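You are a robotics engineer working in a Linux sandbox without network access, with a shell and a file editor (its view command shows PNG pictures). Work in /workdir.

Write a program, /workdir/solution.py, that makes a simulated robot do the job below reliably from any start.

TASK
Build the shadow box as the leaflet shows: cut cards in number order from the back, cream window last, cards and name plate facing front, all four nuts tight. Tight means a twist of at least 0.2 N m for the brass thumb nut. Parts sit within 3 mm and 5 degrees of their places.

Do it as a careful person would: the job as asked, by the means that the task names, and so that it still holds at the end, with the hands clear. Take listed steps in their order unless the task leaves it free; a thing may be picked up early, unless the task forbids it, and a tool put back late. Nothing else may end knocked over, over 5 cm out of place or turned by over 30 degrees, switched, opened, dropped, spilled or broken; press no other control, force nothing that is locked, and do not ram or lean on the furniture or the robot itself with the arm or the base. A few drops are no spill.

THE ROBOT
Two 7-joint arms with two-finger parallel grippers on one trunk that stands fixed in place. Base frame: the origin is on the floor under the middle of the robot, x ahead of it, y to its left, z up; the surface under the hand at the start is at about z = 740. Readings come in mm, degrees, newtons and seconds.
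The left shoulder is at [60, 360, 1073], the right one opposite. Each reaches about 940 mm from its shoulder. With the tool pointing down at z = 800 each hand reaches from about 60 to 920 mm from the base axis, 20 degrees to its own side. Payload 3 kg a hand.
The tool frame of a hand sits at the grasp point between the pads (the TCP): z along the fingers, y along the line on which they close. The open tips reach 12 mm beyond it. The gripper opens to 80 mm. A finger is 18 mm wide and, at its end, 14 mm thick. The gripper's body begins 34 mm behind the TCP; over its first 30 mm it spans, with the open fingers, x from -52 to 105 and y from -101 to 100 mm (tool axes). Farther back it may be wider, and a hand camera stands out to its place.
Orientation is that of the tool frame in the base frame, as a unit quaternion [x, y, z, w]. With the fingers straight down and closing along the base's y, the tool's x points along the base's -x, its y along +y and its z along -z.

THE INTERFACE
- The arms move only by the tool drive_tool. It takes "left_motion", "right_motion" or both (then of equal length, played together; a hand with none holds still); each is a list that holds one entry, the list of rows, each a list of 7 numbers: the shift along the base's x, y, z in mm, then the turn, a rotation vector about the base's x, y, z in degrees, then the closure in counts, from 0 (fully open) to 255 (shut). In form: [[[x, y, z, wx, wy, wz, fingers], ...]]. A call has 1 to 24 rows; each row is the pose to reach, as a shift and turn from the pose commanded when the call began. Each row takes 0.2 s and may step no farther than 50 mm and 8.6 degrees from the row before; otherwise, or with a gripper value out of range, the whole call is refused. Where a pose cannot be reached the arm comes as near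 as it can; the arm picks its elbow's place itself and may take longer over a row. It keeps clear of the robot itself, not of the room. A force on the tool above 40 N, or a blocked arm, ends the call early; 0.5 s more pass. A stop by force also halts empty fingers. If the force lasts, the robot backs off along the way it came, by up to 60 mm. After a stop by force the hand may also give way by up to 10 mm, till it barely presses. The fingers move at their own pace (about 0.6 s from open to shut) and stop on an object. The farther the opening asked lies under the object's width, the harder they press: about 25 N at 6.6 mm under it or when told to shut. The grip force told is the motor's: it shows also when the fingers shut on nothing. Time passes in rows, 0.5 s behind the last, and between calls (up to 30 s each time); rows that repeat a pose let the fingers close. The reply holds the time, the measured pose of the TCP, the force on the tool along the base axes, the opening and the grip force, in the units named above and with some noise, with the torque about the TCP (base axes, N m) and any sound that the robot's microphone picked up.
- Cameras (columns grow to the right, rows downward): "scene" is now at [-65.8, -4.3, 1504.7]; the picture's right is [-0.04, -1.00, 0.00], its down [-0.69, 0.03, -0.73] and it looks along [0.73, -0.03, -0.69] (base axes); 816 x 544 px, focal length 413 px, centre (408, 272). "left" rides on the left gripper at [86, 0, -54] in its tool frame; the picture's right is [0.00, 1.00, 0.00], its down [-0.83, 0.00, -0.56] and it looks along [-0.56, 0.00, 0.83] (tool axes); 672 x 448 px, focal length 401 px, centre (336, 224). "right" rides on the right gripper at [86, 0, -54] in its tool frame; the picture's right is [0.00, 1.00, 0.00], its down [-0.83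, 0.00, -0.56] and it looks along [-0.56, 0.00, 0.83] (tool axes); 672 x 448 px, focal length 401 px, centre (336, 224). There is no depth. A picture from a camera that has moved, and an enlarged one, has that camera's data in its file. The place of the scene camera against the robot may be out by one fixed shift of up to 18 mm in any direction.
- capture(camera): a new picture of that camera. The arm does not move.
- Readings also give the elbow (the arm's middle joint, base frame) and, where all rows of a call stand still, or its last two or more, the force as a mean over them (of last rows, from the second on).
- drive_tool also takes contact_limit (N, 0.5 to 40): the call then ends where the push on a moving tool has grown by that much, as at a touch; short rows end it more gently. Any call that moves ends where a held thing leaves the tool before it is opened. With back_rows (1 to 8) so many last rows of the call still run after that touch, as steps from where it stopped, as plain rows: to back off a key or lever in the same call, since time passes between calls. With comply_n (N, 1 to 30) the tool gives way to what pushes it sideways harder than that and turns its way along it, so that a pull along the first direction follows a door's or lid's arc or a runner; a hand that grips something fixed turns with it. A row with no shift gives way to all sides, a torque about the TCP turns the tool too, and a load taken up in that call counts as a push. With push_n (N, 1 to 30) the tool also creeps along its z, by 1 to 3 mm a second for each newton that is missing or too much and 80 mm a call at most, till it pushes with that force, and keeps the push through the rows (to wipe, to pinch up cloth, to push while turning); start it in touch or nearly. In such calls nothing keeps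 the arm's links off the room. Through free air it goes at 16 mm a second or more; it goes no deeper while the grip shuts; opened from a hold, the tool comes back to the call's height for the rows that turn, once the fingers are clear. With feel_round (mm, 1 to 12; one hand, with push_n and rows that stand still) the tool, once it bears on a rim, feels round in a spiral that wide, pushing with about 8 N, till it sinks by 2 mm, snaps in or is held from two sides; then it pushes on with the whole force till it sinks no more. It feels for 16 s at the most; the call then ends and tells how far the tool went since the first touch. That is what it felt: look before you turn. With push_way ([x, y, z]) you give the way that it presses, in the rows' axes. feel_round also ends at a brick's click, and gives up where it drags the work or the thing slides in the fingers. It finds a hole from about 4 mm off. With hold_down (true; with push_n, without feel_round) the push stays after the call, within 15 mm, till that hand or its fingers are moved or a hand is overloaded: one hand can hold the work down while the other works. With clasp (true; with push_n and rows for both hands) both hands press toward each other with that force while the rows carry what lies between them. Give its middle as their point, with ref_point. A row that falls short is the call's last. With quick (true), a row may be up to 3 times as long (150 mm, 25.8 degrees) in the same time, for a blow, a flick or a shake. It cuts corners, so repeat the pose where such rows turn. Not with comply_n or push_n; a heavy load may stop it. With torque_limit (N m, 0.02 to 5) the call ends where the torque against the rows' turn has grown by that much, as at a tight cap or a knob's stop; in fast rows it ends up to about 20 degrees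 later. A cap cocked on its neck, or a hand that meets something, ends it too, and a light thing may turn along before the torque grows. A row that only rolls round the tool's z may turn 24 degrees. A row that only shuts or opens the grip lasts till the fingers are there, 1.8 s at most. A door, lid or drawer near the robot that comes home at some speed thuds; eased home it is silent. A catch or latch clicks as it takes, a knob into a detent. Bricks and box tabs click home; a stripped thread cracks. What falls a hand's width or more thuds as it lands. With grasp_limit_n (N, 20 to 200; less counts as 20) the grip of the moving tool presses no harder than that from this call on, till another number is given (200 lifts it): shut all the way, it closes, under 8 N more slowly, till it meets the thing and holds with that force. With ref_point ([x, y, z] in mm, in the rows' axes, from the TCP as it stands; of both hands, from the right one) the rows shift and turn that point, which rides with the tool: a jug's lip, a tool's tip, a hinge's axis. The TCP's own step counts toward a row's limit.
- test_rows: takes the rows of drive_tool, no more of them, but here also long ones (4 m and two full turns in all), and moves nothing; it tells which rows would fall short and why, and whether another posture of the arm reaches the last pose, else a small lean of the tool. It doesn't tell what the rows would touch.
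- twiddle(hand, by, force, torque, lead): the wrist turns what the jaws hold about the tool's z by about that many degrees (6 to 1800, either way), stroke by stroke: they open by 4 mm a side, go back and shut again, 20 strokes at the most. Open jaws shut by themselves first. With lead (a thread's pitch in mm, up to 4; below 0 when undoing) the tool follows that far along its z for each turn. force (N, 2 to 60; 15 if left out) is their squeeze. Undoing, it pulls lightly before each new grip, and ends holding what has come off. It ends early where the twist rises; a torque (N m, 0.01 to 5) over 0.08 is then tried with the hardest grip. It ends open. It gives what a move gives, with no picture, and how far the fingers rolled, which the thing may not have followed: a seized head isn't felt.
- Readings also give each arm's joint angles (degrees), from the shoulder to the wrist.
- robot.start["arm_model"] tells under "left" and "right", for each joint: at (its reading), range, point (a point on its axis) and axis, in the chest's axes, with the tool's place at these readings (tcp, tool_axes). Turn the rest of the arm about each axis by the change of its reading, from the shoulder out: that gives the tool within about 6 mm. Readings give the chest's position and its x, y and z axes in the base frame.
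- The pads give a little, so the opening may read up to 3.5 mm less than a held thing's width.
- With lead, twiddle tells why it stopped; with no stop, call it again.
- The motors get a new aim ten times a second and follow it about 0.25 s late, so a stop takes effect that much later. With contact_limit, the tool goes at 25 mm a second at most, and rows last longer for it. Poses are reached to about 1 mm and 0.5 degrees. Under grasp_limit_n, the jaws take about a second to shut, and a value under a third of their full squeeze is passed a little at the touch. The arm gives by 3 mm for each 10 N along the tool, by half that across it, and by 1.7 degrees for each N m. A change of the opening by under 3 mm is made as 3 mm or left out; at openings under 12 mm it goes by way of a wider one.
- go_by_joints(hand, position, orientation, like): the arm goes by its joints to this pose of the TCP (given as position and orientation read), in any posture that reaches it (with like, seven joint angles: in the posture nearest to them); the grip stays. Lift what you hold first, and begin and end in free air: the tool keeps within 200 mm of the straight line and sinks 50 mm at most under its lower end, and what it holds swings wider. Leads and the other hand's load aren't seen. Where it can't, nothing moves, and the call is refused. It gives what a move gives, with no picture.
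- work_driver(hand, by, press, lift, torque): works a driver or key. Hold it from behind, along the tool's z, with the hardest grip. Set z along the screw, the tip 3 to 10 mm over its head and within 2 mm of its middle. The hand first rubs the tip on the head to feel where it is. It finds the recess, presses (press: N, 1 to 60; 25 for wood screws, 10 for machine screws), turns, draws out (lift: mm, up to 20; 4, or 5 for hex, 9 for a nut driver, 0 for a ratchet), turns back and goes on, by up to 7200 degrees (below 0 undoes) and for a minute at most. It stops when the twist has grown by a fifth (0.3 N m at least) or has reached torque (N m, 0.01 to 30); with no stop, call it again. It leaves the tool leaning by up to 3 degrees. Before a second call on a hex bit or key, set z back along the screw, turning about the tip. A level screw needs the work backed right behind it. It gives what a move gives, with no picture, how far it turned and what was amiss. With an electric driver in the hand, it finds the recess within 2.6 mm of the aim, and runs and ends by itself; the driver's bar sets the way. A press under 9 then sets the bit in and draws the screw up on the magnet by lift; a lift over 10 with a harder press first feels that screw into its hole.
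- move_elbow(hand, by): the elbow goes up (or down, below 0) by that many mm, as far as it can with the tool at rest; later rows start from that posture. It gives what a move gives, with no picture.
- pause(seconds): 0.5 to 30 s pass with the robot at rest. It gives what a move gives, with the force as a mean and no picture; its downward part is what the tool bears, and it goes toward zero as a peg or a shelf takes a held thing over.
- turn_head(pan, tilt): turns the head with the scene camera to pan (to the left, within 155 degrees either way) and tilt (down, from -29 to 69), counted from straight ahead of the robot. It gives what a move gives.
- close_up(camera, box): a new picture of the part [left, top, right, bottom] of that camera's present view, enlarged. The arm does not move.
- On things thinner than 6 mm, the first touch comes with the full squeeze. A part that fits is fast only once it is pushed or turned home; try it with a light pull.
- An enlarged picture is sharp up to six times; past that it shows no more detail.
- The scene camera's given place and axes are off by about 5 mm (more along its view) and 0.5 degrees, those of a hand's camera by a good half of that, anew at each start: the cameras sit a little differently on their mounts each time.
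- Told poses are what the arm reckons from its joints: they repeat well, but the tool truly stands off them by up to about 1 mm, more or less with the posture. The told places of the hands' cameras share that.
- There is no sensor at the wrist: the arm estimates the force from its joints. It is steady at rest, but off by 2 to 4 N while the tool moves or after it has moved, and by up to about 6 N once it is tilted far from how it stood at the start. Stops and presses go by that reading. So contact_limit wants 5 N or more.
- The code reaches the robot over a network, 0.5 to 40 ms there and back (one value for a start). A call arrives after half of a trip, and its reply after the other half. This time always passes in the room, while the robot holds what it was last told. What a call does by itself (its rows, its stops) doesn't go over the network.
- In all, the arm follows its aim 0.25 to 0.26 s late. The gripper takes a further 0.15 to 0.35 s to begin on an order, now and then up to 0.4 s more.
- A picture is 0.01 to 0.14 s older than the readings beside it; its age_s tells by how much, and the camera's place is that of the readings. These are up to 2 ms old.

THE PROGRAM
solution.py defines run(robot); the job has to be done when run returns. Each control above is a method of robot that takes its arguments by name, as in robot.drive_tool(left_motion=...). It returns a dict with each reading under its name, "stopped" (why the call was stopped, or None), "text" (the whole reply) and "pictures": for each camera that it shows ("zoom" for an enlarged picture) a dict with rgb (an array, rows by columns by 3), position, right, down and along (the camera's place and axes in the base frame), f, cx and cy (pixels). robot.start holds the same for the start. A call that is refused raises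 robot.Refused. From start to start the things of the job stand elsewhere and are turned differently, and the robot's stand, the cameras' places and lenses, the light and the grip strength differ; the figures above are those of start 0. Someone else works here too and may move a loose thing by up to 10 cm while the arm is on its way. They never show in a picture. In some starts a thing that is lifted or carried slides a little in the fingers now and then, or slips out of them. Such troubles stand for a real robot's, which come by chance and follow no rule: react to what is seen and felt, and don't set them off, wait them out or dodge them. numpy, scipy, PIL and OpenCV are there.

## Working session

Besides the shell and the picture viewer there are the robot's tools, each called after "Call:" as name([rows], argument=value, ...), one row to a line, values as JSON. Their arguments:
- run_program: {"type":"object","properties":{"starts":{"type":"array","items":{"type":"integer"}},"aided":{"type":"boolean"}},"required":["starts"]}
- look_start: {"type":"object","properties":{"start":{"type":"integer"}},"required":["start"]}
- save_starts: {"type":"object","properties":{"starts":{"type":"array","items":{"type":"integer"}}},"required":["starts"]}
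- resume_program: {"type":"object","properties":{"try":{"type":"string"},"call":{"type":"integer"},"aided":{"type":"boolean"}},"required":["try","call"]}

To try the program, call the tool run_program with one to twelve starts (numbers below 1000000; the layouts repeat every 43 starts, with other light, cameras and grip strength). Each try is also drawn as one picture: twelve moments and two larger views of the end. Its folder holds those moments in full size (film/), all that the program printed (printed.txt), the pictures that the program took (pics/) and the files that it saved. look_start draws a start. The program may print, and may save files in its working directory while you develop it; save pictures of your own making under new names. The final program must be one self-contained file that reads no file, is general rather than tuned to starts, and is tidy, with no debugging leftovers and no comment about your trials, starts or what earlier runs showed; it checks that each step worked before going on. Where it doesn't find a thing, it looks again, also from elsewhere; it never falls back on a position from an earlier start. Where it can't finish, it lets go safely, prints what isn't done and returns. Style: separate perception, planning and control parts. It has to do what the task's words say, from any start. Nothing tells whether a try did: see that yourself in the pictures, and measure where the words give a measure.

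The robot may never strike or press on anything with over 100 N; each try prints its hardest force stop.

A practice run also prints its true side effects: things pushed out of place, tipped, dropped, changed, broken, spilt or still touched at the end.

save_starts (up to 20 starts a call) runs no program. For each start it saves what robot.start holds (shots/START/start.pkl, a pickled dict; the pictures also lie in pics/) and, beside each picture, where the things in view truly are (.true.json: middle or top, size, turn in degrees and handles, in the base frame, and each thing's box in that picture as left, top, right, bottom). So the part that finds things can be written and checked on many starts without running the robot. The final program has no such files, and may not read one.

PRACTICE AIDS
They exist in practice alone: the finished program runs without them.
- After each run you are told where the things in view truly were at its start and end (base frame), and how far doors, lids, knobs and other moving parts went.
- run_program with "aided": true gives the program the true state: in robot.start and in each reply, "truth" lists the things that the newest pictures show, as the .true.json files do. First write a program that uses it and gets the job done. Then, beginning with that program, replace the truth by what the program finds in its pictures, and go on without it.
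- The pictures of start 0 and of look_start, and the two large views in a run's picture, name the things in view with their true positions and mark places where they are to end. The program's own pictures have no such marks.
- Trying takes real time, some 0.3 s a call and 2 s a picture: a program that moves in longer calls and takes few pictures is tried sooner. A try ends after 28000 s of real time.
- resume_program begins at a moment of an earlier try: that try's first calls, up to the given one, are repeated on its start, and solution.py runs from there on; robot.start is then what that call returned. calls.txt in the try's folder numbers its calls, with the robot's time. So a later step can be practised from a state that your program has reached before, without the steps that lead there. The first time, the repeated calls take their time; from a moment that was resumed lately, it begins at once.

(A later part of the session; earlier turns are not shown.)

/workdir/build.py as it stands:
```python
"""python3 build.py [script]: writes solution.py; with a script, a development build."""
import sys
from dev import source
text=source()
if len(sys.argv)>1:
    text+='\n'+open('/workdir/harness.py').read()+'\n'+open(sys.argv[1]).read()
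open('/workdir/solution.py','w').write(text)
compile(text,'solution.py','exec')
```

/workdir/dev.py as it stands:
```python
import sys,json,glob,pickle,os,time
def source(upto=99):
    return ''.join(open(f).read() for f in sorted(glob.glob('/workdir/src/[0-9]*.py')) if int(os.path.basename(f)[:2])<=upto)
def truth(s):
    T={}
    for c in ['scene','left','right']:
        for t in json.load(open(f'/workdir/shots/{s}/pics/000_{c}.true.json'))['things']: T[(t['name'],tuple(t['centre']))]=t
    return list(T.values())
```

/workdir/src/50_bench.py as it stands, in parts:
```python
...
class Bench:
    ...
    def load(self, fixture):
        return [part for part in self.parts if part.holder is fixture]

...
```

```bash
cd /workdir/runs; for d in 063_*; do echo == $d; grep -c . $d/printed.txt; grep "Trying again" $d/printed.txt | cut -c1-120; grep "twiddle (\|grip \[(2[45]" $d/printed.txt | sed 's/np.float64//; s/the twist at the wrist rose to the torque asked for/STOP/' | cut -c1-150 | tail -18; done
```

```text
== 063_start203511
625
Trying again: the brown card 6 is not home.
Trying again: the top plate does not go in.
[435 t=762] twiddle ((2553.6539480730107), 38) (1060.0, None) force [1.8 0.1 0.4] at [548.4 -55.  898. ] roll 102.6
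[437 t=827] twiddle ((1493.6539480730107), 38) (900.0, None) force [-0.1  1.1  1. ] at [548.3 -55.1 893.8] roll 103.0
[439 t=862] twiddle ((593.6539480730107), 38) (184.0, 'STOP') force [ 0.3  0.4 -0.3] at [548.1 -55.6 893.6] roll -39.3
[467 t=902] grip [(25.1, 36.8)]
[478 t=914] grip [(25.1, 36.9)]
[479 t=982] twiddle ((2492.7954142621866), 38) (1070.0, None) force [ 0.3 -0.3  0.9] at [ 546.6 -230.2  896.1] roll 95.6
[481 t=1048] twiddle ((1422.7954142621866), 38) (900.0, None) force [-0.6  1.1  0.4] at [ 546.6 -230.8  893.9] roll 96.1
[483 t=1084] twiddle ((522.7954142621866), 38) (184.0, 'STOP') force [-0.6  0.5  0.7] at [ 546.4 -230.3  893.8] roll -57.7
[511 t=1123] grip [(25.1, 36.4)]
[522 t=1137] grip [(25.1, 37.5)]
[523 t=1204] twiddle ((2470.4169119639164), 38) (1040.0, None) force [-0.6  1.1  0.6] at [424.9 -55.4 895.9] roll 93.8
[525 t=1274] twiddle ((1430.4169119639164), 38) (900.0, None) force [-0.7  1.7  0. ] at [424.3 -54.3 893.1] roll 92.9
[527 t=1311] twiddle ((530.4169119639164), 38) (223.0, 'STOP') force [-0.7  0.8  0.8] at [424.8 -55.4 893.2] roll -79.2
[555 t=1351] grip [(25.1, 37.1)]
[566 t=1364] grip [(25.1, 36.7)]
[567 t=1434] twiddle ((2461.2722308985167), 38) (1110.0, None) force [-0.6  1.7  0.4] at [ 421.9 -229.7  896.3] roll 118.5
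[569 t=1504] twiddle ((1351.2722308985167), 38) (900.0, None) force [-0.4  1.1  0.8] at [ 421.9 -229.4  893. ] roll 118.6
[571 t=1530] twiddle ((451.2722308985167), 38) (135.0, 'STOP') force [-0.3  0.6  1.5] at [ 421.7 -229.1  893.4] roll 60.0
== 063_start207899
588
[400 t=673] twiddle ((2505.7900672033065), 38) (1070.0, None) force [ 2.7  1.6 -0.6] at [600.5  97.6 897.3] roll 117.5
[402 t=737] twiddle ((1435.7900672033065), 38) (900.0, None) force [ 1.6 -0.6 -0.3] at [600.5  97.7 894.4] roll 116.9
[404 t=773] twiddle ((535.7900672033065), 38) (184.0, 'STOP') force [ 0.9 -0.8 -1.3] at [600.1  97.7 892.6] roll -41.6
[432 t=812] grip [(25.1, 38.0)]
[443 t=824] grip [(25.1, 38.0)]
[444 t=891] twiddle ((2293.098788667985), 38) (1090.0, None) force [ 0.4 -1.1 -0.6] at [600.5 -76.9 895.5] roll 118.7
[446 t=959] twiddle ((1203.098788667985), 38) (900.0, None) force [0.5 2.2 0.4] at [600.5 -77.8 893.1] roll 118.9
[448 t=987] twiddle (400, 38) (156.0, 'STOP') force [ 0.3  1.6 -3.2] at [600.9 -77.8 893.9] roll 88.8
[476 t=1028] grip [(25.1, 37.9)]
[487 t=1041] grip [(25.1, 37.9)]
[488 t=1107] twiddle ((2519.6224282054254), 38) (1070.0, None) force [ 0.7  1.6 -1.6] at [477.9  96.5 897.4] roll 118.7
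[490 t=1174] twiddle ((1449.6224282054254), 38) (900.0, None) force [ 0.6  0.5 -1.9] at [477.7  97.1 894.3] roll 118.6
[492 t=1210] twiddle ((549.6224282054254), 38) (184.0, 'STOP') force [ 1.1  0.1 -1.3] at [477.8  97.3 894. ] roll -21.7
[520 t=1250] grip [(25.1, 38.1)]
[531 t=1262] grip [(25.1, 38.2)]
[532 t=1330] twiddle ((2482.9531419793148), 38) (1050.0, None) force [-0.1 -0.5 -1. ] at [475.3 -76.4 897.4] roll 97.4
[534 t=1396] twiddle ((1432.9531419793148), 38) (900.0, None) force [ 0.9  0.6 -1.6] at [475.  -76.5 893.6] roll 97.7
[536 t=1433] twiddle ((532.9531419793148), 38) (209.0, 'STOP') force [ 1.6  0.8 -1.9] at [474.9 -77.1 893.6] roll -85.3
== 063_start253175
345
Trying again: stopped in row 4 (left hand): the held thing left the tool; the commanded pose is now the measured one.
Trying again: the fingers cannot get at the green card 10.
Trying again: the fingers cannot get at the green card 10.
Trying again: the fingers cannot get at the green card 10.
Trying again: the fingers cannot get at the green card 10.
[62 t=131] grip [(24.2, 31.2)]
[86 t=164] grip [(24.2, 31.2)]
== 063_start266005
601
Trying again: the nut 2 does not go in.
[388 t=640] twiddle ((2432.4696510208196), 38) (1100.0, None) force [ 0.3  0.4 -0.5] at [ 550.7 -102.4  898. ] roll 118.6
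[390 t=704] twiddle ((1332.4696510208196), 38) (900.0, None) force [-0.5  0.   0.1] at [ 550.8 -101.2  893.9] roll 118.9
[392 t=729] twiddle ((432.4696510208196), 38) (136.0, 'STOP') force [ 1.2  0.8 -0.1] at [ 550.7 -101.2  893.2] roll 50.2
[432 t=793] grip [(25.2, 32.3)]
[453 t=814] grip [(25.2, 32.1)]
[454 t=882] twiddle ((2535.949387766759), 38) (1120.0, None) force [0.  0.3 0.2] at [ 549.2 -276.4  896.9] roll 118.5
[456 t=953] twiddle ((1415.9493877667592), 38) (900.0, None) force [ 0.3 -0.5 -1.1] at [ 547.4 -277.2  894.1] roll 118.9
[458 t=979] twiddle ((515.9493877667592), 38) (136.0, 'STOP') force [-0.3  1.  -0.1] at [ 547.1 -278.8  894.4] roll 46.0
[498 t=1043] grip [(25.2, 31.7)]
[510 t=1057] grip [(25.2, 31.9)]
[511 t=1122] twiddle ((2447.9848201931054), 38) (1050.0, None) force [ 0.8  0.2 -0.6] at [ 428.3 -100.4  896.5] roll 99.3
[513 t=1189] twiddle ((1397.9848201931054), 38) (900.0, None) force [0.  0.4 0.4] at [ 428.4 -100.5  892.9] roll 100.1
[515 t=1225] twiddle ((497.9848201931054), 38) (240.0, 'STOP') force [-0.5  0.6 -0.7] at [ 428.2 -101.3  892.7] roll -74.5
[555 t=1288] grip [(25.2, 31.7)]
[566 t=1300] grip [(25.2, 32.2)]
[567 t=1359] twiddle ((2539.7388187961133), 38) (940.0, None) force [-0.1  0.4  0.1] at [ 422.3 -275.   898.3] roll 118.5
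[569 t=1427] twiddle ((1599.7388187961133), 38) (900.0, None) force [ 0.8 -0.6  0.8] at [ 421.9 -274.5  893.7] roll 118.5
[571 t=1466] twiddle ((699.7388187961133), 38) (327.0, 'STOP') force [ 1.   1.1 -0.3] at [ 421.2 -274.4  893.7] roll 55.2
== 063_start342737
538
Trying again: stopped in row 5 (right hand): the held thing left the tool; the commanded pose is now the measured one.
Trying again: the nut 2 does not get tight.
Trying again: the nut 2 does not get tight.
Trying again: the nut 2 does not get tight.
Trying again: the nut 2 does not get tight.
[388 t=661] twiddle ((2483.1751698660173), 38) (1050.0, None) force [ 0.4 -0.2 -3. ] at [550.7  -2.7 895.8] roll 97.6
[390 t=726] twiddle ((1433.1751698660173), 38) (940.0, None) force [-1.4 -2.3 -3.2] at [550.4  -2.3 893.7] roll 119.0
[392 t=753] twiddle ((493.1751698660173), 38) (135.0, 'STOP') force [ 0.8 -1.7 -1.6] at [549.8  -1.6 893.8] roll 61.4
[428 t=810] grip [(25.1, 33.7)]
[455 t=857] grip [(24.6, 34.0)]
[465 t=868] grip [(24.6, 34.0)]
[466 t=932] twiddle ((1893.8866500917675), 38) (1070.0, None) force [-1.  -0.9 -2.9] at [ 549.2 -176.1  896.9] roll 102.1
[468 t=993] twiddle ((823.8866500917675), 38) (824.0, None) force [-0.9 -0.9 -2.1] at [ 548.1 -175.9  894.8] roll 28.6
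[470 t=1023] twiddle (400, 38) (400.0, None) force [-0.4 -1.9 -1.6] at [ 548.6 -176.3  893.6] roll 67.5
[472 t=1061] twiddle (400, 38) (400.0, None) force [ 0.5 -1.  -2.8] at [ 548.4 -176.9  894. ] roll -68.9
[485 t=1073] grip [(24.8, 33.9)]
[486 t=1102] twiddle (400, 38) (400.0, None) force [ 0.  -0.4 -2.9] at [ 549.5 -176.   891.1] roll -25.6
[499 t=1115] grip [(24.8, 34.2)]
[500 t=1143] twiddle (400, 38) (400.0, None) force [-1.4  0.  -2. ] at [ 548.9 -176.9  891.1] roll -11.9
[513 t=1156] grip [(24.6, 33.6)]
[514 t=1184] twiddle (400, 38) (400.0, None) force [-1.4  0.3  0.1] at [ 547.1 -176.4  891. ] roll -11.6
[527 t=1196] grip [(24.7, 34.0)]
[528 t=1225] twiddle (400, 38) (400.0, None) force [ 0.2  1.9 -1.9] at [ 547.3 -177.6  891.2] roll -11.5
== 063_start838933
636
Trying again: the fingers met something at the purple card 3.
Trying again: another card leaned against the purple card 3.
Trying again: another card leaned against the purple card 3.
Trying again: stopped in row 7 (right hand): the held thing left the tool; the commanded pose is now the measured one.
[459 t=748] twiddle ((2398.139994333892), 38) (1050.0, None) force [ 0.7  0.9 -0.3] at [559.2  -2.2 896. ] roll 98.4
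[461 t=813] twiddle ((1348.139994333892), 38) (930.0, None) force [-0.1  0.5  0.5] at [559.  -2. 894.] roll 118.4
[463 t=848] twiddle ((418.139994333892), 38) (184.0, 'STOP') force [-1.1  0.  -1. ] at [558.7  -2.8 893.1] roll -38.6
[491 t=887] grip [(24.9, 43.1)]
[502 t=899] grip [(24.9, 43.0)]
[503 t=967] twiddle ((2367.6396160958802), 38) (1070.0, None) force [-1.6  0.1 -2.3] at [ 557.5 -177.8  896.4] roll 99.7
[505 t=1034] twiddle ((1297.6396160958802), 38) (900.0, None) force [-1.2  0.6  1. ] at [ 556.6 -178.   894.8] roll 100.4
[507 t=1070] twiddle (400, 38) (184.0, 'STOP') force [-2.8 -0.3  1.1] at [ 556.1 -178.8  893.4] roll -48.9
[535 t=1109] grip [(24.9, 43.3)]
[546 t=1122] grip [(24.9, 43.4)]
[547 t=1192] twiddle ((2425.9632742158283), 38) (1040.0, None) force [-2.   1.9  0.5] at [434.9  -2.7 897.5] roll 98.4
[549 t=1261] twiddle ((1385.9632742158283), 38) (900.0, None) force [-1.1  0.9  0. ] at [434.1  -2.7 893.4] roll 99.6
[551 t=1299] twiddle ((485.9632742158283), 38) (210.0, 'STOP') force [-1.7  0.9  0.7] at [433.7  -2.8 892.9] roll -78.2
[579 t=1338] grip [(24.9, 43.1)]
[590 t=1351] grip [(24.9, 43.3)]
[591 t=1419] twiddle ((2484.328077834939), 38) (1070.0, None) force [-1.9 -0.6  0.8] at [ 432.1 -177.8  896.2] roll 105.6
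[593 t=1484] twiddle ((1414.328077834939), 38) (890.0, None) force [ 0.  -0.4  1.8] at [ 432.4 -177.9  892.4] roll 97.3
[595 t=1522] twiddle ((524.328077834939), 38) (216.0, 'STOP') force [-2.6  0.   1.8] at [ 432.6 -178.6  892.7] roll -102.1
```

```bash
cd /workdir; ls runs/063_start342737/o | grep "04[3-9]\|05" | tr '\n' ' '; python3 - <<'EOF'
import pickle,cv2,numpy as np
def crop(f,P,r,k):
    d=pickle.load(open(f,'rb')); p=d['picture']; im=cv2.imdecode(p['rgb'],1)[:,:,::-1]
    q=np.array(P)-np.array(p['position']); z=q@np.array(p['along']); u=int(p['cx']+p['f']*q@np.array(p['right'])/z); v=int(p['cy']+p['f']*q@np.array(p['down'])/z)
    im=cv2.copyMakeBorder(np.ascontiguousarray(im),r,r,r,r,cv2.BORDER_CONSTANT)
    return cv2.resize(im[v:v+2*r,u:u+2*r],(k,k),interpolation=cv2.INTER_CUBIC)
R='runs/063_start342737/v/'
ims=[crop(R+'0450_scene.pkl',(635,-325,765),130,450),crop(R+'0451_right.pkl',(645,-313,765),110,450),crop(R+'0522_scene.pkl',(548,-177,885),90,450),crop(R+'0523_right.pkl',(548,-177,885),110,450)]
cv2.imwrite('/tmp/m1.png',np.hstack(ims))
EOF
ls runs/063_start253175/pics | tail -22 | tr '\n' ' '; grep -B3 -A16 "held thing left" runs/063_start838933/printed.txt | cut -c1-170 | head -40
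```

```text
0044_scene_m.jpg 0045_left_m.jpg 0054_scene_m.jpg 0055_left_m.jpg 0205_scene_m.jpg 0437_scene_m.jpg 0439_right_m.jpg 0441_right_m.jpg 0443_right_m.jpg 0445_right_m.jpg 0450_scene_m.jpg 0451_right_m.jpg 0459_scene_m.jpg 0460_right_m.jpg 0480_scene_m.jpg 0481_right_m.jpg 0494_scene_m.jpg 0495_right_m.jpg 0508_scene_m.jpg 0509_right_m.jpg 0522_scene_m.jpg 0523_right_m.jpg 355_zoom.json 355_zoom.png 357_left.json 357_left.png 359_left.json 359_left.png 361_left.json 361_left.png 363_left.json 363_left.png 367_scene.json 367_scene.png 370_scene.json 370_scene.png 373_scene.json 373_scene.png 376_scene.json 376_scene.png 379_scene.json 379_scene.png 380_scene.json 380_scene.png [375 t=573] POSTURE drive_tool right [4.5, 34.8, -2.6, 130.0, -1.7, -8.7, 4.6] [306.9, -344.0, 1285.7] [652.4, -339.0, 783.3]
[375 t=573] grip [(69.0, 42.7)]
[376 t=575] POSTURE drive_tool right [4.5, 30.9, -2.6, 131.4, -1.8, -6.3, 4.5] [292.9, -344.9, 1302.0] [652.2, -339.2, 807.2]
[376 t=575] STOPPED drive_tool stopped in row 7 (right hand): the held thing left the tool; the commanded pose is now the measured one [379.9, 500.2, 1000.0] [652.2, -339
Trying again: stopped in row 7 (right hand): the held thing left the tool; the commanded pose is now the measured one.
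[376 t=575] SETBACK stopped in row 7 (right hand): the held thing left the tool; the commanded pose is now the measured one
[379 t=577] POSTURE drive_tool right [4.5, 30.9, -2.6, 131.4, -1.8, -6.3, 4.5] [292.9, -344.9, 1302.0] [652.2, -339.2, 807.2]
[380 t=578] POSTURE drive_tool right [4.5, 30.9, -2.6, 131.4, -1.8, -6.3, 4.5] [292.9, -344.9, 1302.0] [652.2, -339.2, 807.2]
[381 t=580] POSTURE drive_tool right [4.7, 12.2, -2.9, 134.4, -2.1, 9.5, 4.2] [206.9, -352.0, 1364.9] [651.8, -339.6, 936.0]
[392 t=600] measure ['0383_scene', '0385_right', '0387_right', '0389_right', '0391_right'] sway [-0.47 -0.34 -0.22] [-0.2   0.3   0.11]
       name plate 0.92 [-0.11  0.2  -0.04 -0.02  0.85 -0.  ]
       base 0.93 [ 0.6  -0.61  0.    0.    0.   -0.05]
       rack 0.95 [-0.33 -0.28  0.    0.    0.    0.07]
       tray 0.93 [-0.31  0.26  0.    0.    0.   -0.03]
[392 t=600] _adopt name plate base [413.57 -89.99 758.03  -0.01  -1.41   0.22] support 0.70 best 0.92 -> 0.92
[393 t=604] POSTURE drive_tool right [-5.3, 28.3, 0.9, 129.0, -44.4, -1.9, 40.3] [281.9, -379.1, 1311.9] [651.8, -338.2, 828.5]
[395 t=604] track tray () ['0394_scene', '0395_right'] 0.82 [ 812.94 -338.48    0.01] moved [-0.01  0.04  0.06] 0.4s
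[395 t=604] measure ['0394_scene', '0395_right'] sway [ 0.16  0.13 -0.53] [0.11 0.39 0.06]
       name plate 0.99 [-0.07  0.09 -0.07  0.01 -0.74 -0.09]
       tray 0.84 [ 0.09 -0.    0.    0.    0.   -0.03]
[396 t=606] POSTURE drive_tool right [-0.8, 31.9, -4.0, 127.6, -45.2, -5.0, 42.2] [297.1, -369.1, 1297.9] [652.0, -338.9, 805.7]
[397 t=607] POSTURE drive_tool right [1.9, 35.5, -6.9, 126.0, -44.9, -7.3, 43.0] [309.9, -361.9, 1283.0] [652.1, -338.8, 782.9]
```

View /tmp/m1.png

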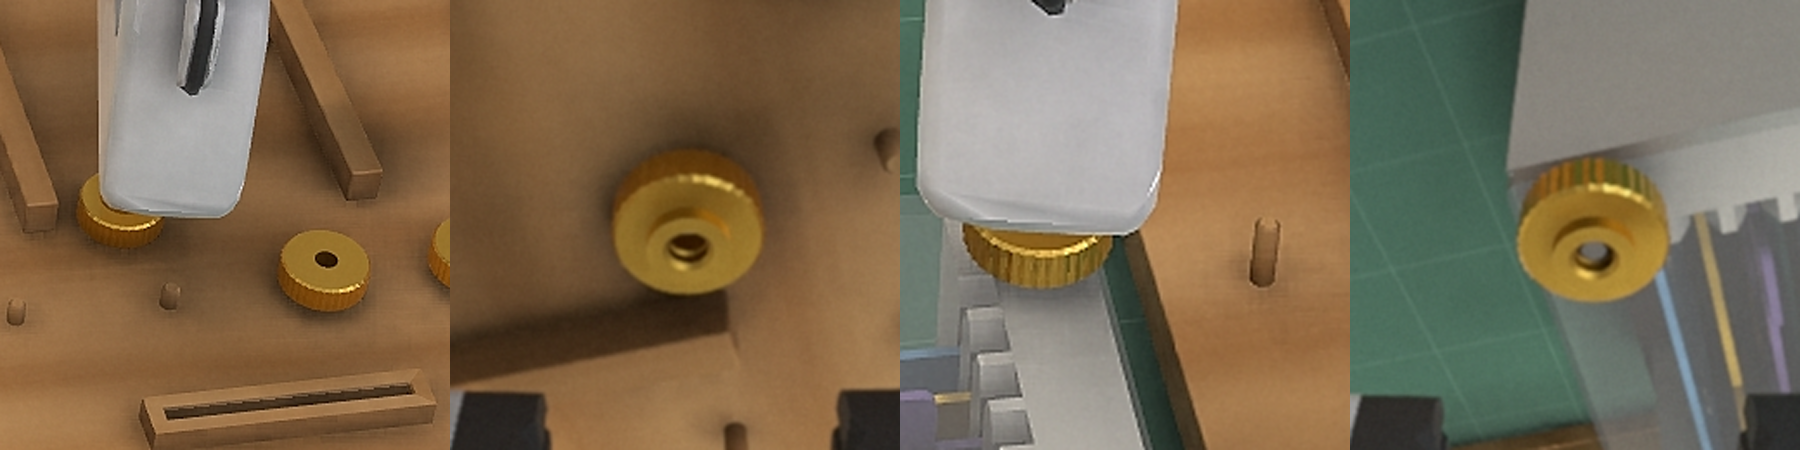

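View /workdir/start0/pics/000_scene.png

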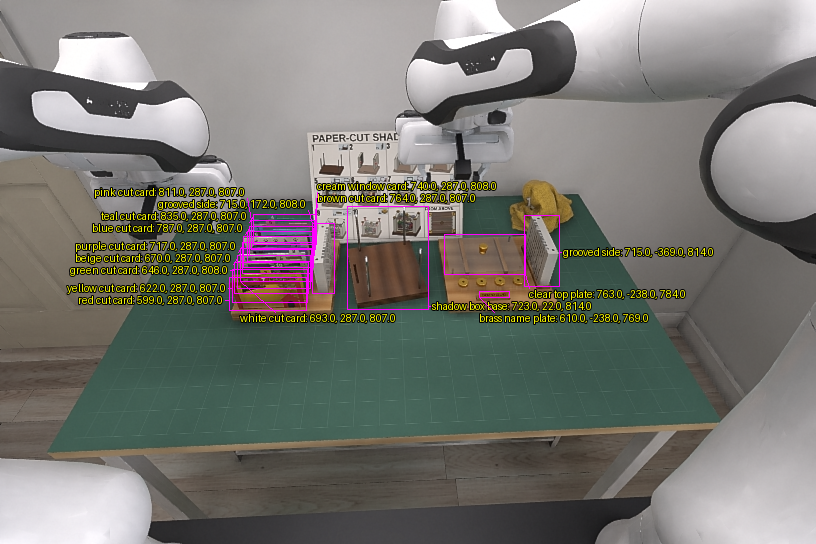

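```bash
cd /workdir && ls && wc -l src/*.py && python3 build.py && python3 lint.py | head -3
```

```text
__pycache__
build.py
d1.py
d2.py
d3.py
d4.py
d5.py
d6.py
d7.py
d8.py
d9.py
dev.py
dims.py
dims2.py
dims3.py
drops.py
e1.py
e10.py
e11.py
e12.py
e13.py
e14.py
e2.py
e3.py
e4.py
e5.py
e6.py
e7.py
e8.py
e9.py
ed.py
ed1.py
full.py
geo.py
harness.py
kin.py
knurl.py
knurl_dev.py
lib0.py
lib1.py
lint.py
mont.py
off.py
p1.py
p2.py
p3.py
p4.py
pics
quick.py
resume.txt
runs
shots
solution.py
src
src_old1
src_old2
src_old3
src_old4
src_old5
start0
t1.py
t2.py
t3.py
t4.py
t_a.py
t_b.py
t_bot.py
t_c.py
t_c31.py
t_cal.py
t_cal2.py
t_card.py
t_card2.py
t_card3.py
t_card4.py
t_card5.py
t_card6.py
t_card7.py
t_col.py
t_disc.py
t_dv.py
t_el.py
t_find.py
t_fing.py
t_h0.py
t_h1.py
t_h2.py
t_h3.py
t_h4.py
t_h5.py
t_h6.py
t_h7.py
t_m.py
t_np.py
t_sl.py
t_sv.py
t_sv2.py
t_tr.py
t_tray.py
t_tw.py
t_v.py
t_x.py
t_y.py
tab.py
   15 src/00_head.py
  151 src/10_geometry.py
  165 src/20_parts.py
  237 src/30_fitting.py
  189 src/40_finding.py
  325 src/50_bench.py
  356 src/60_planning.py
  195 src/70_control.py
  468 src/80_job.py
 2101 total
undefined: set()
```

```bash
cd /workdir && cat src/80_job.py
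```

```text
# ======================================================================================
# The job
# ======================================================================================

HEAD_AIMS = [(-8, 43), (-20, 40), (5, 46)]
ATTEMPTS = 6


class Builder:
    def __init__(self, robot):
        self.arms = Arms(robot)
        self.head_aims = itertools.cycle(HEAD_AIMS)
        self.start_afresh()
        self.to_do = [step.part.name for step in self.steps] + ["clearing up and the last check"]

    def start_afresh(self):
        self.cameras = Cameras(self.arms)
        self.bench = Bench()
        self.steps = plan_steps(self.bench, *self.arms.hands)
        self.rack_place = self.work_place = None
        self.towed = False

    # ---- The whole job -------------------------------------------------------------

    def build(self):
        self.persist(self.survey)
        self.persist(self.bring_base)
        for step in self.steps:
            self.persist(self.install, step)
            self.to_do.pop(0)
        self.persist(self.return_rack)
        self.persist(self.inspect)

    def persist(self, action, *arguments):
        for attempt in range(1, ATTEMPTS + 1):
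            try:
                return action(*arguments)
            except Setback as setback:
                if attempt == ATTEMPTS:
                    raise
                print(f"Trying again: {setback}.")
                self.back_off()

    def back_off(self):
        """Lifts the hands straight up; fingers that hold nothing open first."""
        arms = self.arms
        self.bench.predict()
        for hand in arms.hands:
            step = next((step for step in self.steps if step.part.holder is hand), None)
            if step and step.holds(hand.opening):
                height = hand.aim[2, 3] + CLEAR_Z - step.part.pose[2, 3]
            else:
                if step:
                    step.part.lose(step.part.pose)
                height = HAND_CLEAR_Z
                if hand.closure == SHUT:
                    arms.grip({hand: min(hand.opening + 10, FULL_OPENING)})
            arms.follow({hand: between(hand.aim, raised(hand.aim, height), SLOW)})

    def park(self, *hands):
        for hand in hands:
            home = tool(380, 500 * hand.outward, 1000)
            if gap(hand.aim, home)[0] > 5:
                self.arms.travel(hand, HAND_CLEAR_Z, home)
                self.arms.unwind(hand)

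    def make_way_for(self, hand):
        self.park(*[other for other in self.arms.hands if other is not hand])

    # ---- Looking -------------------------------------------------------------------

    def look_round(self, hand, spot):
        """Pictures of a spot on the table from above, from several sides."""
        views = []
        self.arms.set_opening(hand, FULL_OPENING)
        for yaw in (-70, 0, 80, 160):
            pose = twist(*spot[:2], 1000, yaw=-yaw * hand.outward) @ tool(-60)
            while not reachable(hand, pose) and pose[0, 3] > 300:
                pose = shifted(pose, x=-20)
            self.arms.move(hand, pose, lag=60.0)
            views.append(self.cameras.capture(hand))
        self.park(hand)
        return views

    def survey(self):
        """Finds the kit and lines the three cameras up with the arms."""
        self.start_afresh()
        arms, bench, cameras = self.arms, self.bench, self.cameras
        arms.grip({hand: FULL_OPENING for hand in arms.hands})
        self.park(*arms.hands)
        head_views = bench.discover(cameras, cameras.overview(*next(self.head_aims)))
        if head_views is None:
            raise Setback("the kit is not all in the head camera's view")
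        hand_views, pads = [], []
        for hand, spot in ((arms.left, apply(bench.rack.pose, (-60, -90, 0))),
                           (arms.right, apply(bench.tray.pose, (-100, 60, 0)))):
            hand_views += self.look_round(hand, (min(spot[0], 660), spot[1]))
            pads += cameras.sight_pads(hand, hand_views[-4:])
        if bench.calibrate(head_views, hand_views, pads) < SEEN:
            raise Setback("the cameras do not agree on where the kit is")
        views = head_views + hand_views
        for part, share in zip(bench.parts, bench.measure(bench.parts, views)):
            if share < WELL_SEEN:
                share = bench.search_loose(part, views, part.pose[:3, 3], share)
            if share < SEEN:
                raise Setback(f"the {part.name} is not to be seen")
        self.rack_place, self.work_place = bench.rack.pose, work_place(bench, self.steps)

    def find(self, fixture, views=()):
        """Brings a fixture's pose up to date, and searches for it if it has been moved."""
        bench = self.bench

        def seen_near(reach, turn):
            points = bench.outline(fixture, *bench.load(fixture))
            view = self.cameras.zoom(points, 0.5 * reach + 5)
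            return bench.track(fixture, [view], reach, turn) >= SEEN

        if views and bench.track(fixture, views) >= SEEN or seen_near(9, 3):
            return
        self.park(*[hand for hand in self.arms.hands if not bench.load(hand)])
        if not (seen_near(9, 3) or seen_near(120, 40)):
            raise Setback(f"the {fixture.name} is not to be seen")
        raise Setback(f"the {fixture.name} had to be searched for")

    def sight(self, step, hand, things, margin=12.0):
        """Measures a part and the things round it, from the hand and from the head."""
        bench = self.bench
        bench.predict()
        views = [self.cameras.zoom(bench.outline(step.part), margin), self.cameras.capture(hand)]
        self.find(next(thing for thing in things if thing in bench.fixtures), views)
        return bench.measure([step.part] + things, views)[0] >= SEEN

    def references(self):
        return [self.bench.base] + [side for side in self.bench.sides
                                    if side.holder is self.bench.base]

    def search(self, step):
        """Looks for a lost part where it was last, where it was kept and at its seat."""
        bench, part = self.bench, step.part
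        self.park(*self.arms.hands)
        last, (holder, seat, _) = part.pose, part.store
        tried = []
        for pose in (last, holder.pose @ seat, step.target(bench)):
            spot = np.r_[pose[:2, 3], TABLE_Z + 50]
            if all(norm(spot - other) > 80 for other in tried):
                tried.append(spot)
                views = [self.cameras.zoom([spot], 80)]
                views += self.look_round(step.hand, spot)
                part.lost = bench.search(part, views, spot, step.seat, step.entry) < WELL_SEEN
                if not part.lost:
                    return
        part.lose(last)
        raise Setback(f"the {part.name} is nowhere that the fingers could take it from")

    # ---- Moving the base and the rack ----------------------------------------------

    def bring_base(self):
        """Drags the base by two of its rods to where both hands reach all of it."""
        arms, bench = self.arms, self.bench
        for _ in range(6):
            self.find(bench.base)
            distance, angle = gap(bench.base.pose, self.work_place)
            if distance < 10 and angle < 3:
                return
            route = [bench.base.pose] + base_route(bench, self.work_place)
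            grasps, count = rod_grasps(*arms.hands, route, bool(bench.load(bench.base)))
            if count < 2:
                raise Setback("the base's rods are out of reach")
            self.drag_base(grasps, route[:count])
        raise Setback("the base does not get to the work place")

    def base_astray(self):
        """Whether the base has been moved off the work place while its rods can still be held."""
        base = self.bench.base
        distance, angle = gap(base.pose, self.work_place)
        return (distance > 35 or angle > 12) and self.bench.top_plate.holder is not base

    def drag_base(self, grasps, route):
        arms, base = self.arms, self.bench.base
        for hand in grasps:
            arms.set_opening(hand, 40)
        arms.move_both({hand: shifted(base.pose @ grasp, z=70) for hand, grasp in grasps.items()})
        self.find(base, [self.cameras.capture(hand) for hand in grasps])
        if gap(base.pose, route[0])[0] > 4:
            return
        arms.move_both({hand: base.pose @ grasp for hand, grasp in grasps.items()}, SLOW)
        arms.grip({hand: 0 for hand in grasps})
        if all(2 < hand.opening < 8 for hand in grasps):
            arms.follow({hand: [pose @ grasp for pose in route] for hand, grasp in grasps.items()})
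            self.bench.place(base, arms.left.pose @ inv(grasps[arms.left]))
        arms.grip({hand: 40 for hand in grasps})
        arms.move_both({hand: shifted(hand.aim, z=100) for hand in grasps})

    def shove_rack(self, hands, grasp, goal, slack):
        """Sets the open fingers against the rack and slides it to `goal`."""
        arms, bench, rack = self.arms, self.bench, self.bench.rack
        start, end = rack.pose, goal @ twist(slack) @ grasp
        hands = [hand for hand in hands if reachable(hand, shifted(start @ grasp, z=140), end)]
        if not hands:
            raise Setback("the rack is out of reach")
        hand = hands[0]
        self.make_way_for(hand)
        arms.set_opening(hand, FULL_OPENING)
        arms.travel(hand, HAND_CLEAR_Z, shifted(start @ grasp, z=140))
        self.find(rack, [self.cameras.capture(hand)])
        if gap(rack.pose, start)[0] > 4:
            raise Setback("the rack has moved")
        arms.move(hand, shifted(rack.pose @ grasp, z=25), step=SLOW)
        if arms.feel(hand, [rack.pose @ grasp], 10) > 3:
            raise Setback("the fingers met something at the rack")
        arms.follow({hand: between(hand.aim, end, 3.0)}, lag=9.0)
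        bench.place(rack, on_table(hand.pose @ inv(grasp) @ twist(-slack)))
        arms.move(hand, rack.pose @ twist(0.5 * slack) @ grasp)
        arms.move(hand, shifted(hand.aim, z=140), step=SLOW)
        self.park(hand)
        self.find(rack)

    def tow_rack(self):
        """Pulls the rack forward by its empty pocket, until all its cards are within reach."""
        arms, rack = self.arms, self.bench.rack
        distance = towing_distance(rack, self.steps)
        if distance:
            goal = twist(*apply(rack.pose, (-distance - 18, 0, 0)), yaw=2)
            self.shove_rack((arms.right, arms.left), RACK_PULL, goal, -RACK_PLAY)

    def return_rack(self):
        rack = self.bench.rack
        self.find(rack)
        if self.towed and gap(rack.pose, self.rack_place)[0] > 15:
            self.shove_rack(self.arms.hands, RACK_PUSH, self.rack_place, RACK_PLAY)
            if gap(rack.pose, self.rack_place)[0] > 25:
                raise Setback("the rack is not back in its place")

    # ---- One part ------------------------------------------------------------------

    def install(self, step):
        """Takes a part into its seat, from wherever earlier attempts have left it."""
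        part = step.part
        if self.base_astray() and not step.deliverable(self.bench):
            self.put_back(step)
            self.park(*self.arms.hands)
            self.bring_base()
        if part.lost:
            self.search(step)
        on_base = part.holder is self.bench.base
        if on_base and step.threaded:
            self.reach_for(step)
        elif on_base and step.in_place():
            return
        else:
            if part.holder is not step.hand:
                self.lift(step, self.reach_for(step))
            self.aim(step)
            self.insert(step)
        if step.threaded:
            self.screw_down(step)
        self.let_go(step)
        if step.low_elbow:
            self.arms.move(step.hand, raised(step.hand.aim, HAND_CLEAR_Z), step=SLOW)
            self.arms.set_elbow(step.hand, HIGH_ELBOW)

    def reach_for(self, step):
        """Brings the open fingers round a part, by feel all the way if it lies loose.

        Gives the grasp.
        """
        arms, bench, part = self.arms, self.bench, step.part
        if step.choose_grasp(bench) is None and part in bench.cards and part.holder is bench.rack:
            self.towed = True
            self.tow_rack()
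        choice = step.choose_grasp(bench)
        if choice is None:
            raise Setback(f"the fingers cannot get at the {part.name}")
        step.hand, grasp = hand, _ = choice
        self.make_way_for(hand)
        arms.set_opening(hand, step.opening)
        _, look, gate = step.pick_poses(part.pose, grasp)
        above = shifted(gate, z=HAND_CLEAR_Z - gate[2, 3])
        fixture, loose = part.holder, part.holder is TABLE
        if loose:
            fixture = min(bench.fixtures, key=lambda near: gap(near.pose, part.pose)[0])
            arms.travel(hand, HAND_CLEAR_Z, above)
            if arms.feel(hand, [look], 8) > 2:
                raise Setback(f"the hand met something over the {part.name}")
        else:
            arms.travel(hand, HAND_CLEAR_Z, above, look)
        if not self.sight(step, hand, [fixture] + step.neighbours(bench)):
            part.lost = True
            raise Setback(f"the {part.name} is not in its place")
        if self.make_room(step, grasp, 2.5):
            raise Setback(f"another card leaned against the {part.name}")
        approach = step.approach(bench, grasp)
        if not loose:
            arms.move(hand, raised(approach, hand.aim[2, 3]), shifted(approach, z=22), step=SLOW)
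        if arms.feel(hand, [approach], 8) > 2:
            self.make_room(step, grasp, 8.0)
            raise Setback(f"the fingers met something at the {part.name}")
        return grasp

    def make_room(self, step, grasp, room):
        """Tips a card that leans into the fingers' way aside; tells whether there was one."""
        arms, hand = self.arms, step.hand
        stroke = step.nudge(self.bench, grasp, room)
        if stroke:
            start, shift = stroke
            arms.move(hand, raised(hand.aim, start[2, 3] + 10), shifted(start, z=10), step=SLOW)
            arms.feel(hand, [start], 5)
            arms.follow({hand: between(hand.aim, hand.aim @ shift, 3.0)}, push_n=5)
            hand.aim = hand.pose
        return bool(stroke)

    def lift(self, step, grasp):
        arms, part, hand = self.arms, step.part, step.hand
        level, _, gate = step.pick_poses(part.pose, grasp)
        if step.propped():
            arms.move(hand, level, step=5)
        pinch = level if step.propped() else step.centred(grasp)
        arms.set_opening(hand, 0)
        arms.move(hand, pinch, lag=12.0)
        arms.grip({hand: 0})
        if not step.holds(hand.opening):
            part.lost = True
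            arms.grip({hand: step.opening})
            raise Setback(f"the fingers missed the {part.name}")
        if part.holder is self.bench.base:
            gate = shifted(level, z=step.entry + 24)
        part.put(hand, inv(grasp), step.play)
        arms.move(hand, shifted(level, z=5), shifted(level, z=24), step=6)
        arms.move(hand, gate)

    def aim(self, step):
        """Holds the part over its seat, and measures both in the same pictures."""
        arms, bench, part, hand = self.arms, self.bench, step.part, step.hand
        hover = shifted(step.target(bench), z=step.entry + 10)
        way_in = raised(hover @ twist(-step.standoff), CLEAR_Z)
        poses = [pose @ inv(part.relative) for pose in (way_in, hover)]
        if step.low_elbow:
            arms.travel(hand, 0, poses.pop(0))
            arms.set_elbow(hand, LOW_ELBOW)
            arms.move(hand, poses[0], step=SLOW)
        arms.travel(hand, 0, *poses)
        if not step.holds(hand.opening):
            raise Setback(f"the {part.name} has left the fingers")
        bench.predict()
        leads = apply(step.target(bench), step.leads)
        points = np.vstack([bench.outline(part), leads + (0, 0, step.entry - 15)])
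        views = [self.cameras.zoom(points), self.cameras.capture(hand)]
        self.find(bench.base, views)
        if bench.measure([part] + self.references(), views)[0] < SEEN:
            raise Setback(f"the {part.name} is not to be seen in the fingers")

    def insert(self, step):
        """Lowers the part into its seat; a nut, onto the start of its thread."""
        arms, part, hand = self.arms, step.part, step.hand
        target = step.target(self.bench)
        path = step.way_in(target)
        arms.move(hand, path[0] @ inv(part.relative), step=SLOW)
        part.predict()
        miss = (apply(path[0], step.leads) - apply(part.pose, step.leads)).mean(axis=0)
        path = [shifted(pose, *np.round(miss[:2])) @ inv(part.relative) for pose in path]
        left = arms.feel(hand, path[:-1], 7)
        if left < 2 or step.stiff:
            left = arms.feel(hand, path[-1:], step.seating_force)
        for _ in range(3):
            if left < 1.5 or not step.stiff:
                break
            arms.feel_round(hand)
            left = arms.feel(hand, [shifted(hand.aim, z=path[-1][2, 3] - hand.aim[2, 3])], 10)
        if not step.holds(hand.opening):
            raise Setback(f"the {part.name} has left the fingers")
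        if hand.pose[2, 3] - path[-1][2, 3] > step.slack:
            raise Setback(f"the {part.name} does not go in")

    def screw_down(self, step):
        """Runs the nut between the fingers down its rod until it bites, and tightens it."""
        arms, part, hand, base = self.arms, step.part, step.hand, self.bench.base
        arms.grip({hand: 0})
        if not step.holds(hand.opening):
            raise Setback(f"the fingers missed the {part.name}")
        part.predict()
        part.put(base, inv(base.pose) @ part.pose, JUST_PLACED)
        strokes, roll, start = cinch_strokes(hand.squeeze), hand.roll, hand.pose
        lowest = (step.target(self.bench) @ step.grasps[0][1])[2, 3]
        turn = 360 * (part.relative[2, 3] - step.seat[2, 3]) / THREAD_PITCH
        seated = False
        for _ in range(8):
            rolled, stopped = arms.twiddle(hand, max(turn, 0) + 400, step.opening)
            turn -= rolled
            level = lowest + max(turn, 0) / 360 * THREAD_PITCH
            arms.move(hand, shifted(hand.aim, z=level - hand.aim[2, 3]))
            seated = stopped and turn < 360
            if seated or turn < -1000:
                break
        for _ in range(strokes if seated else 0):
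            arms.cinch(hand, step.opening)
        arms.roll(hand, roll - hand.roll)
        self.follow_base((hand.pose - start)[:2, 3])
        if not seated:
            raise Setback(f"the {part.name} does not get tight")

    def follow_base(self, shift):
        """Keeps track of the box, which shifts with the hand and turns while a nut is tightened."""
        bench, base = self.bench, self.bench.base
        bench.place(base, shifted(base.pose, *shift))
        bench.track(base, [self.cameras.zoom(bench.outline(base, *bench.load(base)))], 12, 5)

    def let_go(self, step):
        """Opens the fingers, rises and checks that the part sits in its place."""
        arms, bench, part, hand = self.arms, self.bench, step.part, step.hand
        arms.grip({hand: step.opening})
        part.put(bench.base, step.seat, JUST_PLACED)
        arms.move(hand, shifted(hand.aim, z=LOOK_HEIGHT), step=SLOW)
        others = [thing for thing in self.references() if thing is not part]
        if not self.sight(step, hand, others, margin=4):
            part.lost = True
            raise Setback(f"the {part.name} is not in its seat")
        if not step.in_place():
            raise Setback(f"the {part.name} is not home")
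        part.put(bench.base, part.relative, SEATED)

    def put_back(self, step):
        """Sets a part down where it was kept, if it is in the fingers."""
        arms, part, hand = self.arms, step.part, step.hand
        if part.holder is not hand:
            return
        holder, seat, _ = part.store
        place = upright(holder.pose @ seat)
        poses = [pose @ inv(part.relative)
                 for pose in (step.gate(place), shifted(place, z=24), place)]
        arms.travel(hand, 0, *poses[:2])
        arms.feel(hand, poses[2:], 6)
        arms.grip({hand: step.opening})
        part.put(*part.store)
        arms.move(hand, shifted(hand.aim, z=LOOK_HEIGHT), step=SLOW)

    # ---- The end -------------------------------------------------------------------

    def inspect(self):
        """Takes the hands away and checks the parts that show in the finished box."""
        bench = self.bench
        self.park(*self.arms.hands)
        self.find(bench.base)
        outer = bench.sides + [bench.name_plate, bench.top_plate] + bench.nuts
        view = self.cameras.zoom(bench.outline(bench.base, *outer))
        bench.measure([bench.base] + outer, [view])
        for step in self.steps:
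            if step.part in outer and not step.in_place():
                raise Setback(f"the {step.part.name} is not in its place")

    def give_up(self):
        """Sets what is held down where it was kept, and takes the hands away."""
        self.back_off()
        for step in self.steps:
            self.put_back(step)
        self.park(*self.arms.hands)


def run(robot):
    builder = Builder(robot)
    try:
        builder.build()
        print("The shadow box is built.")
    except Exception as reason:
        print(f"Stopped: {reason}. Not done: {', '.join(builder.to_do)}.")
        try:
            builder.give_up()
        except Setback as setback:
            print(f"The hands could not be taken away: {setback}.")
```

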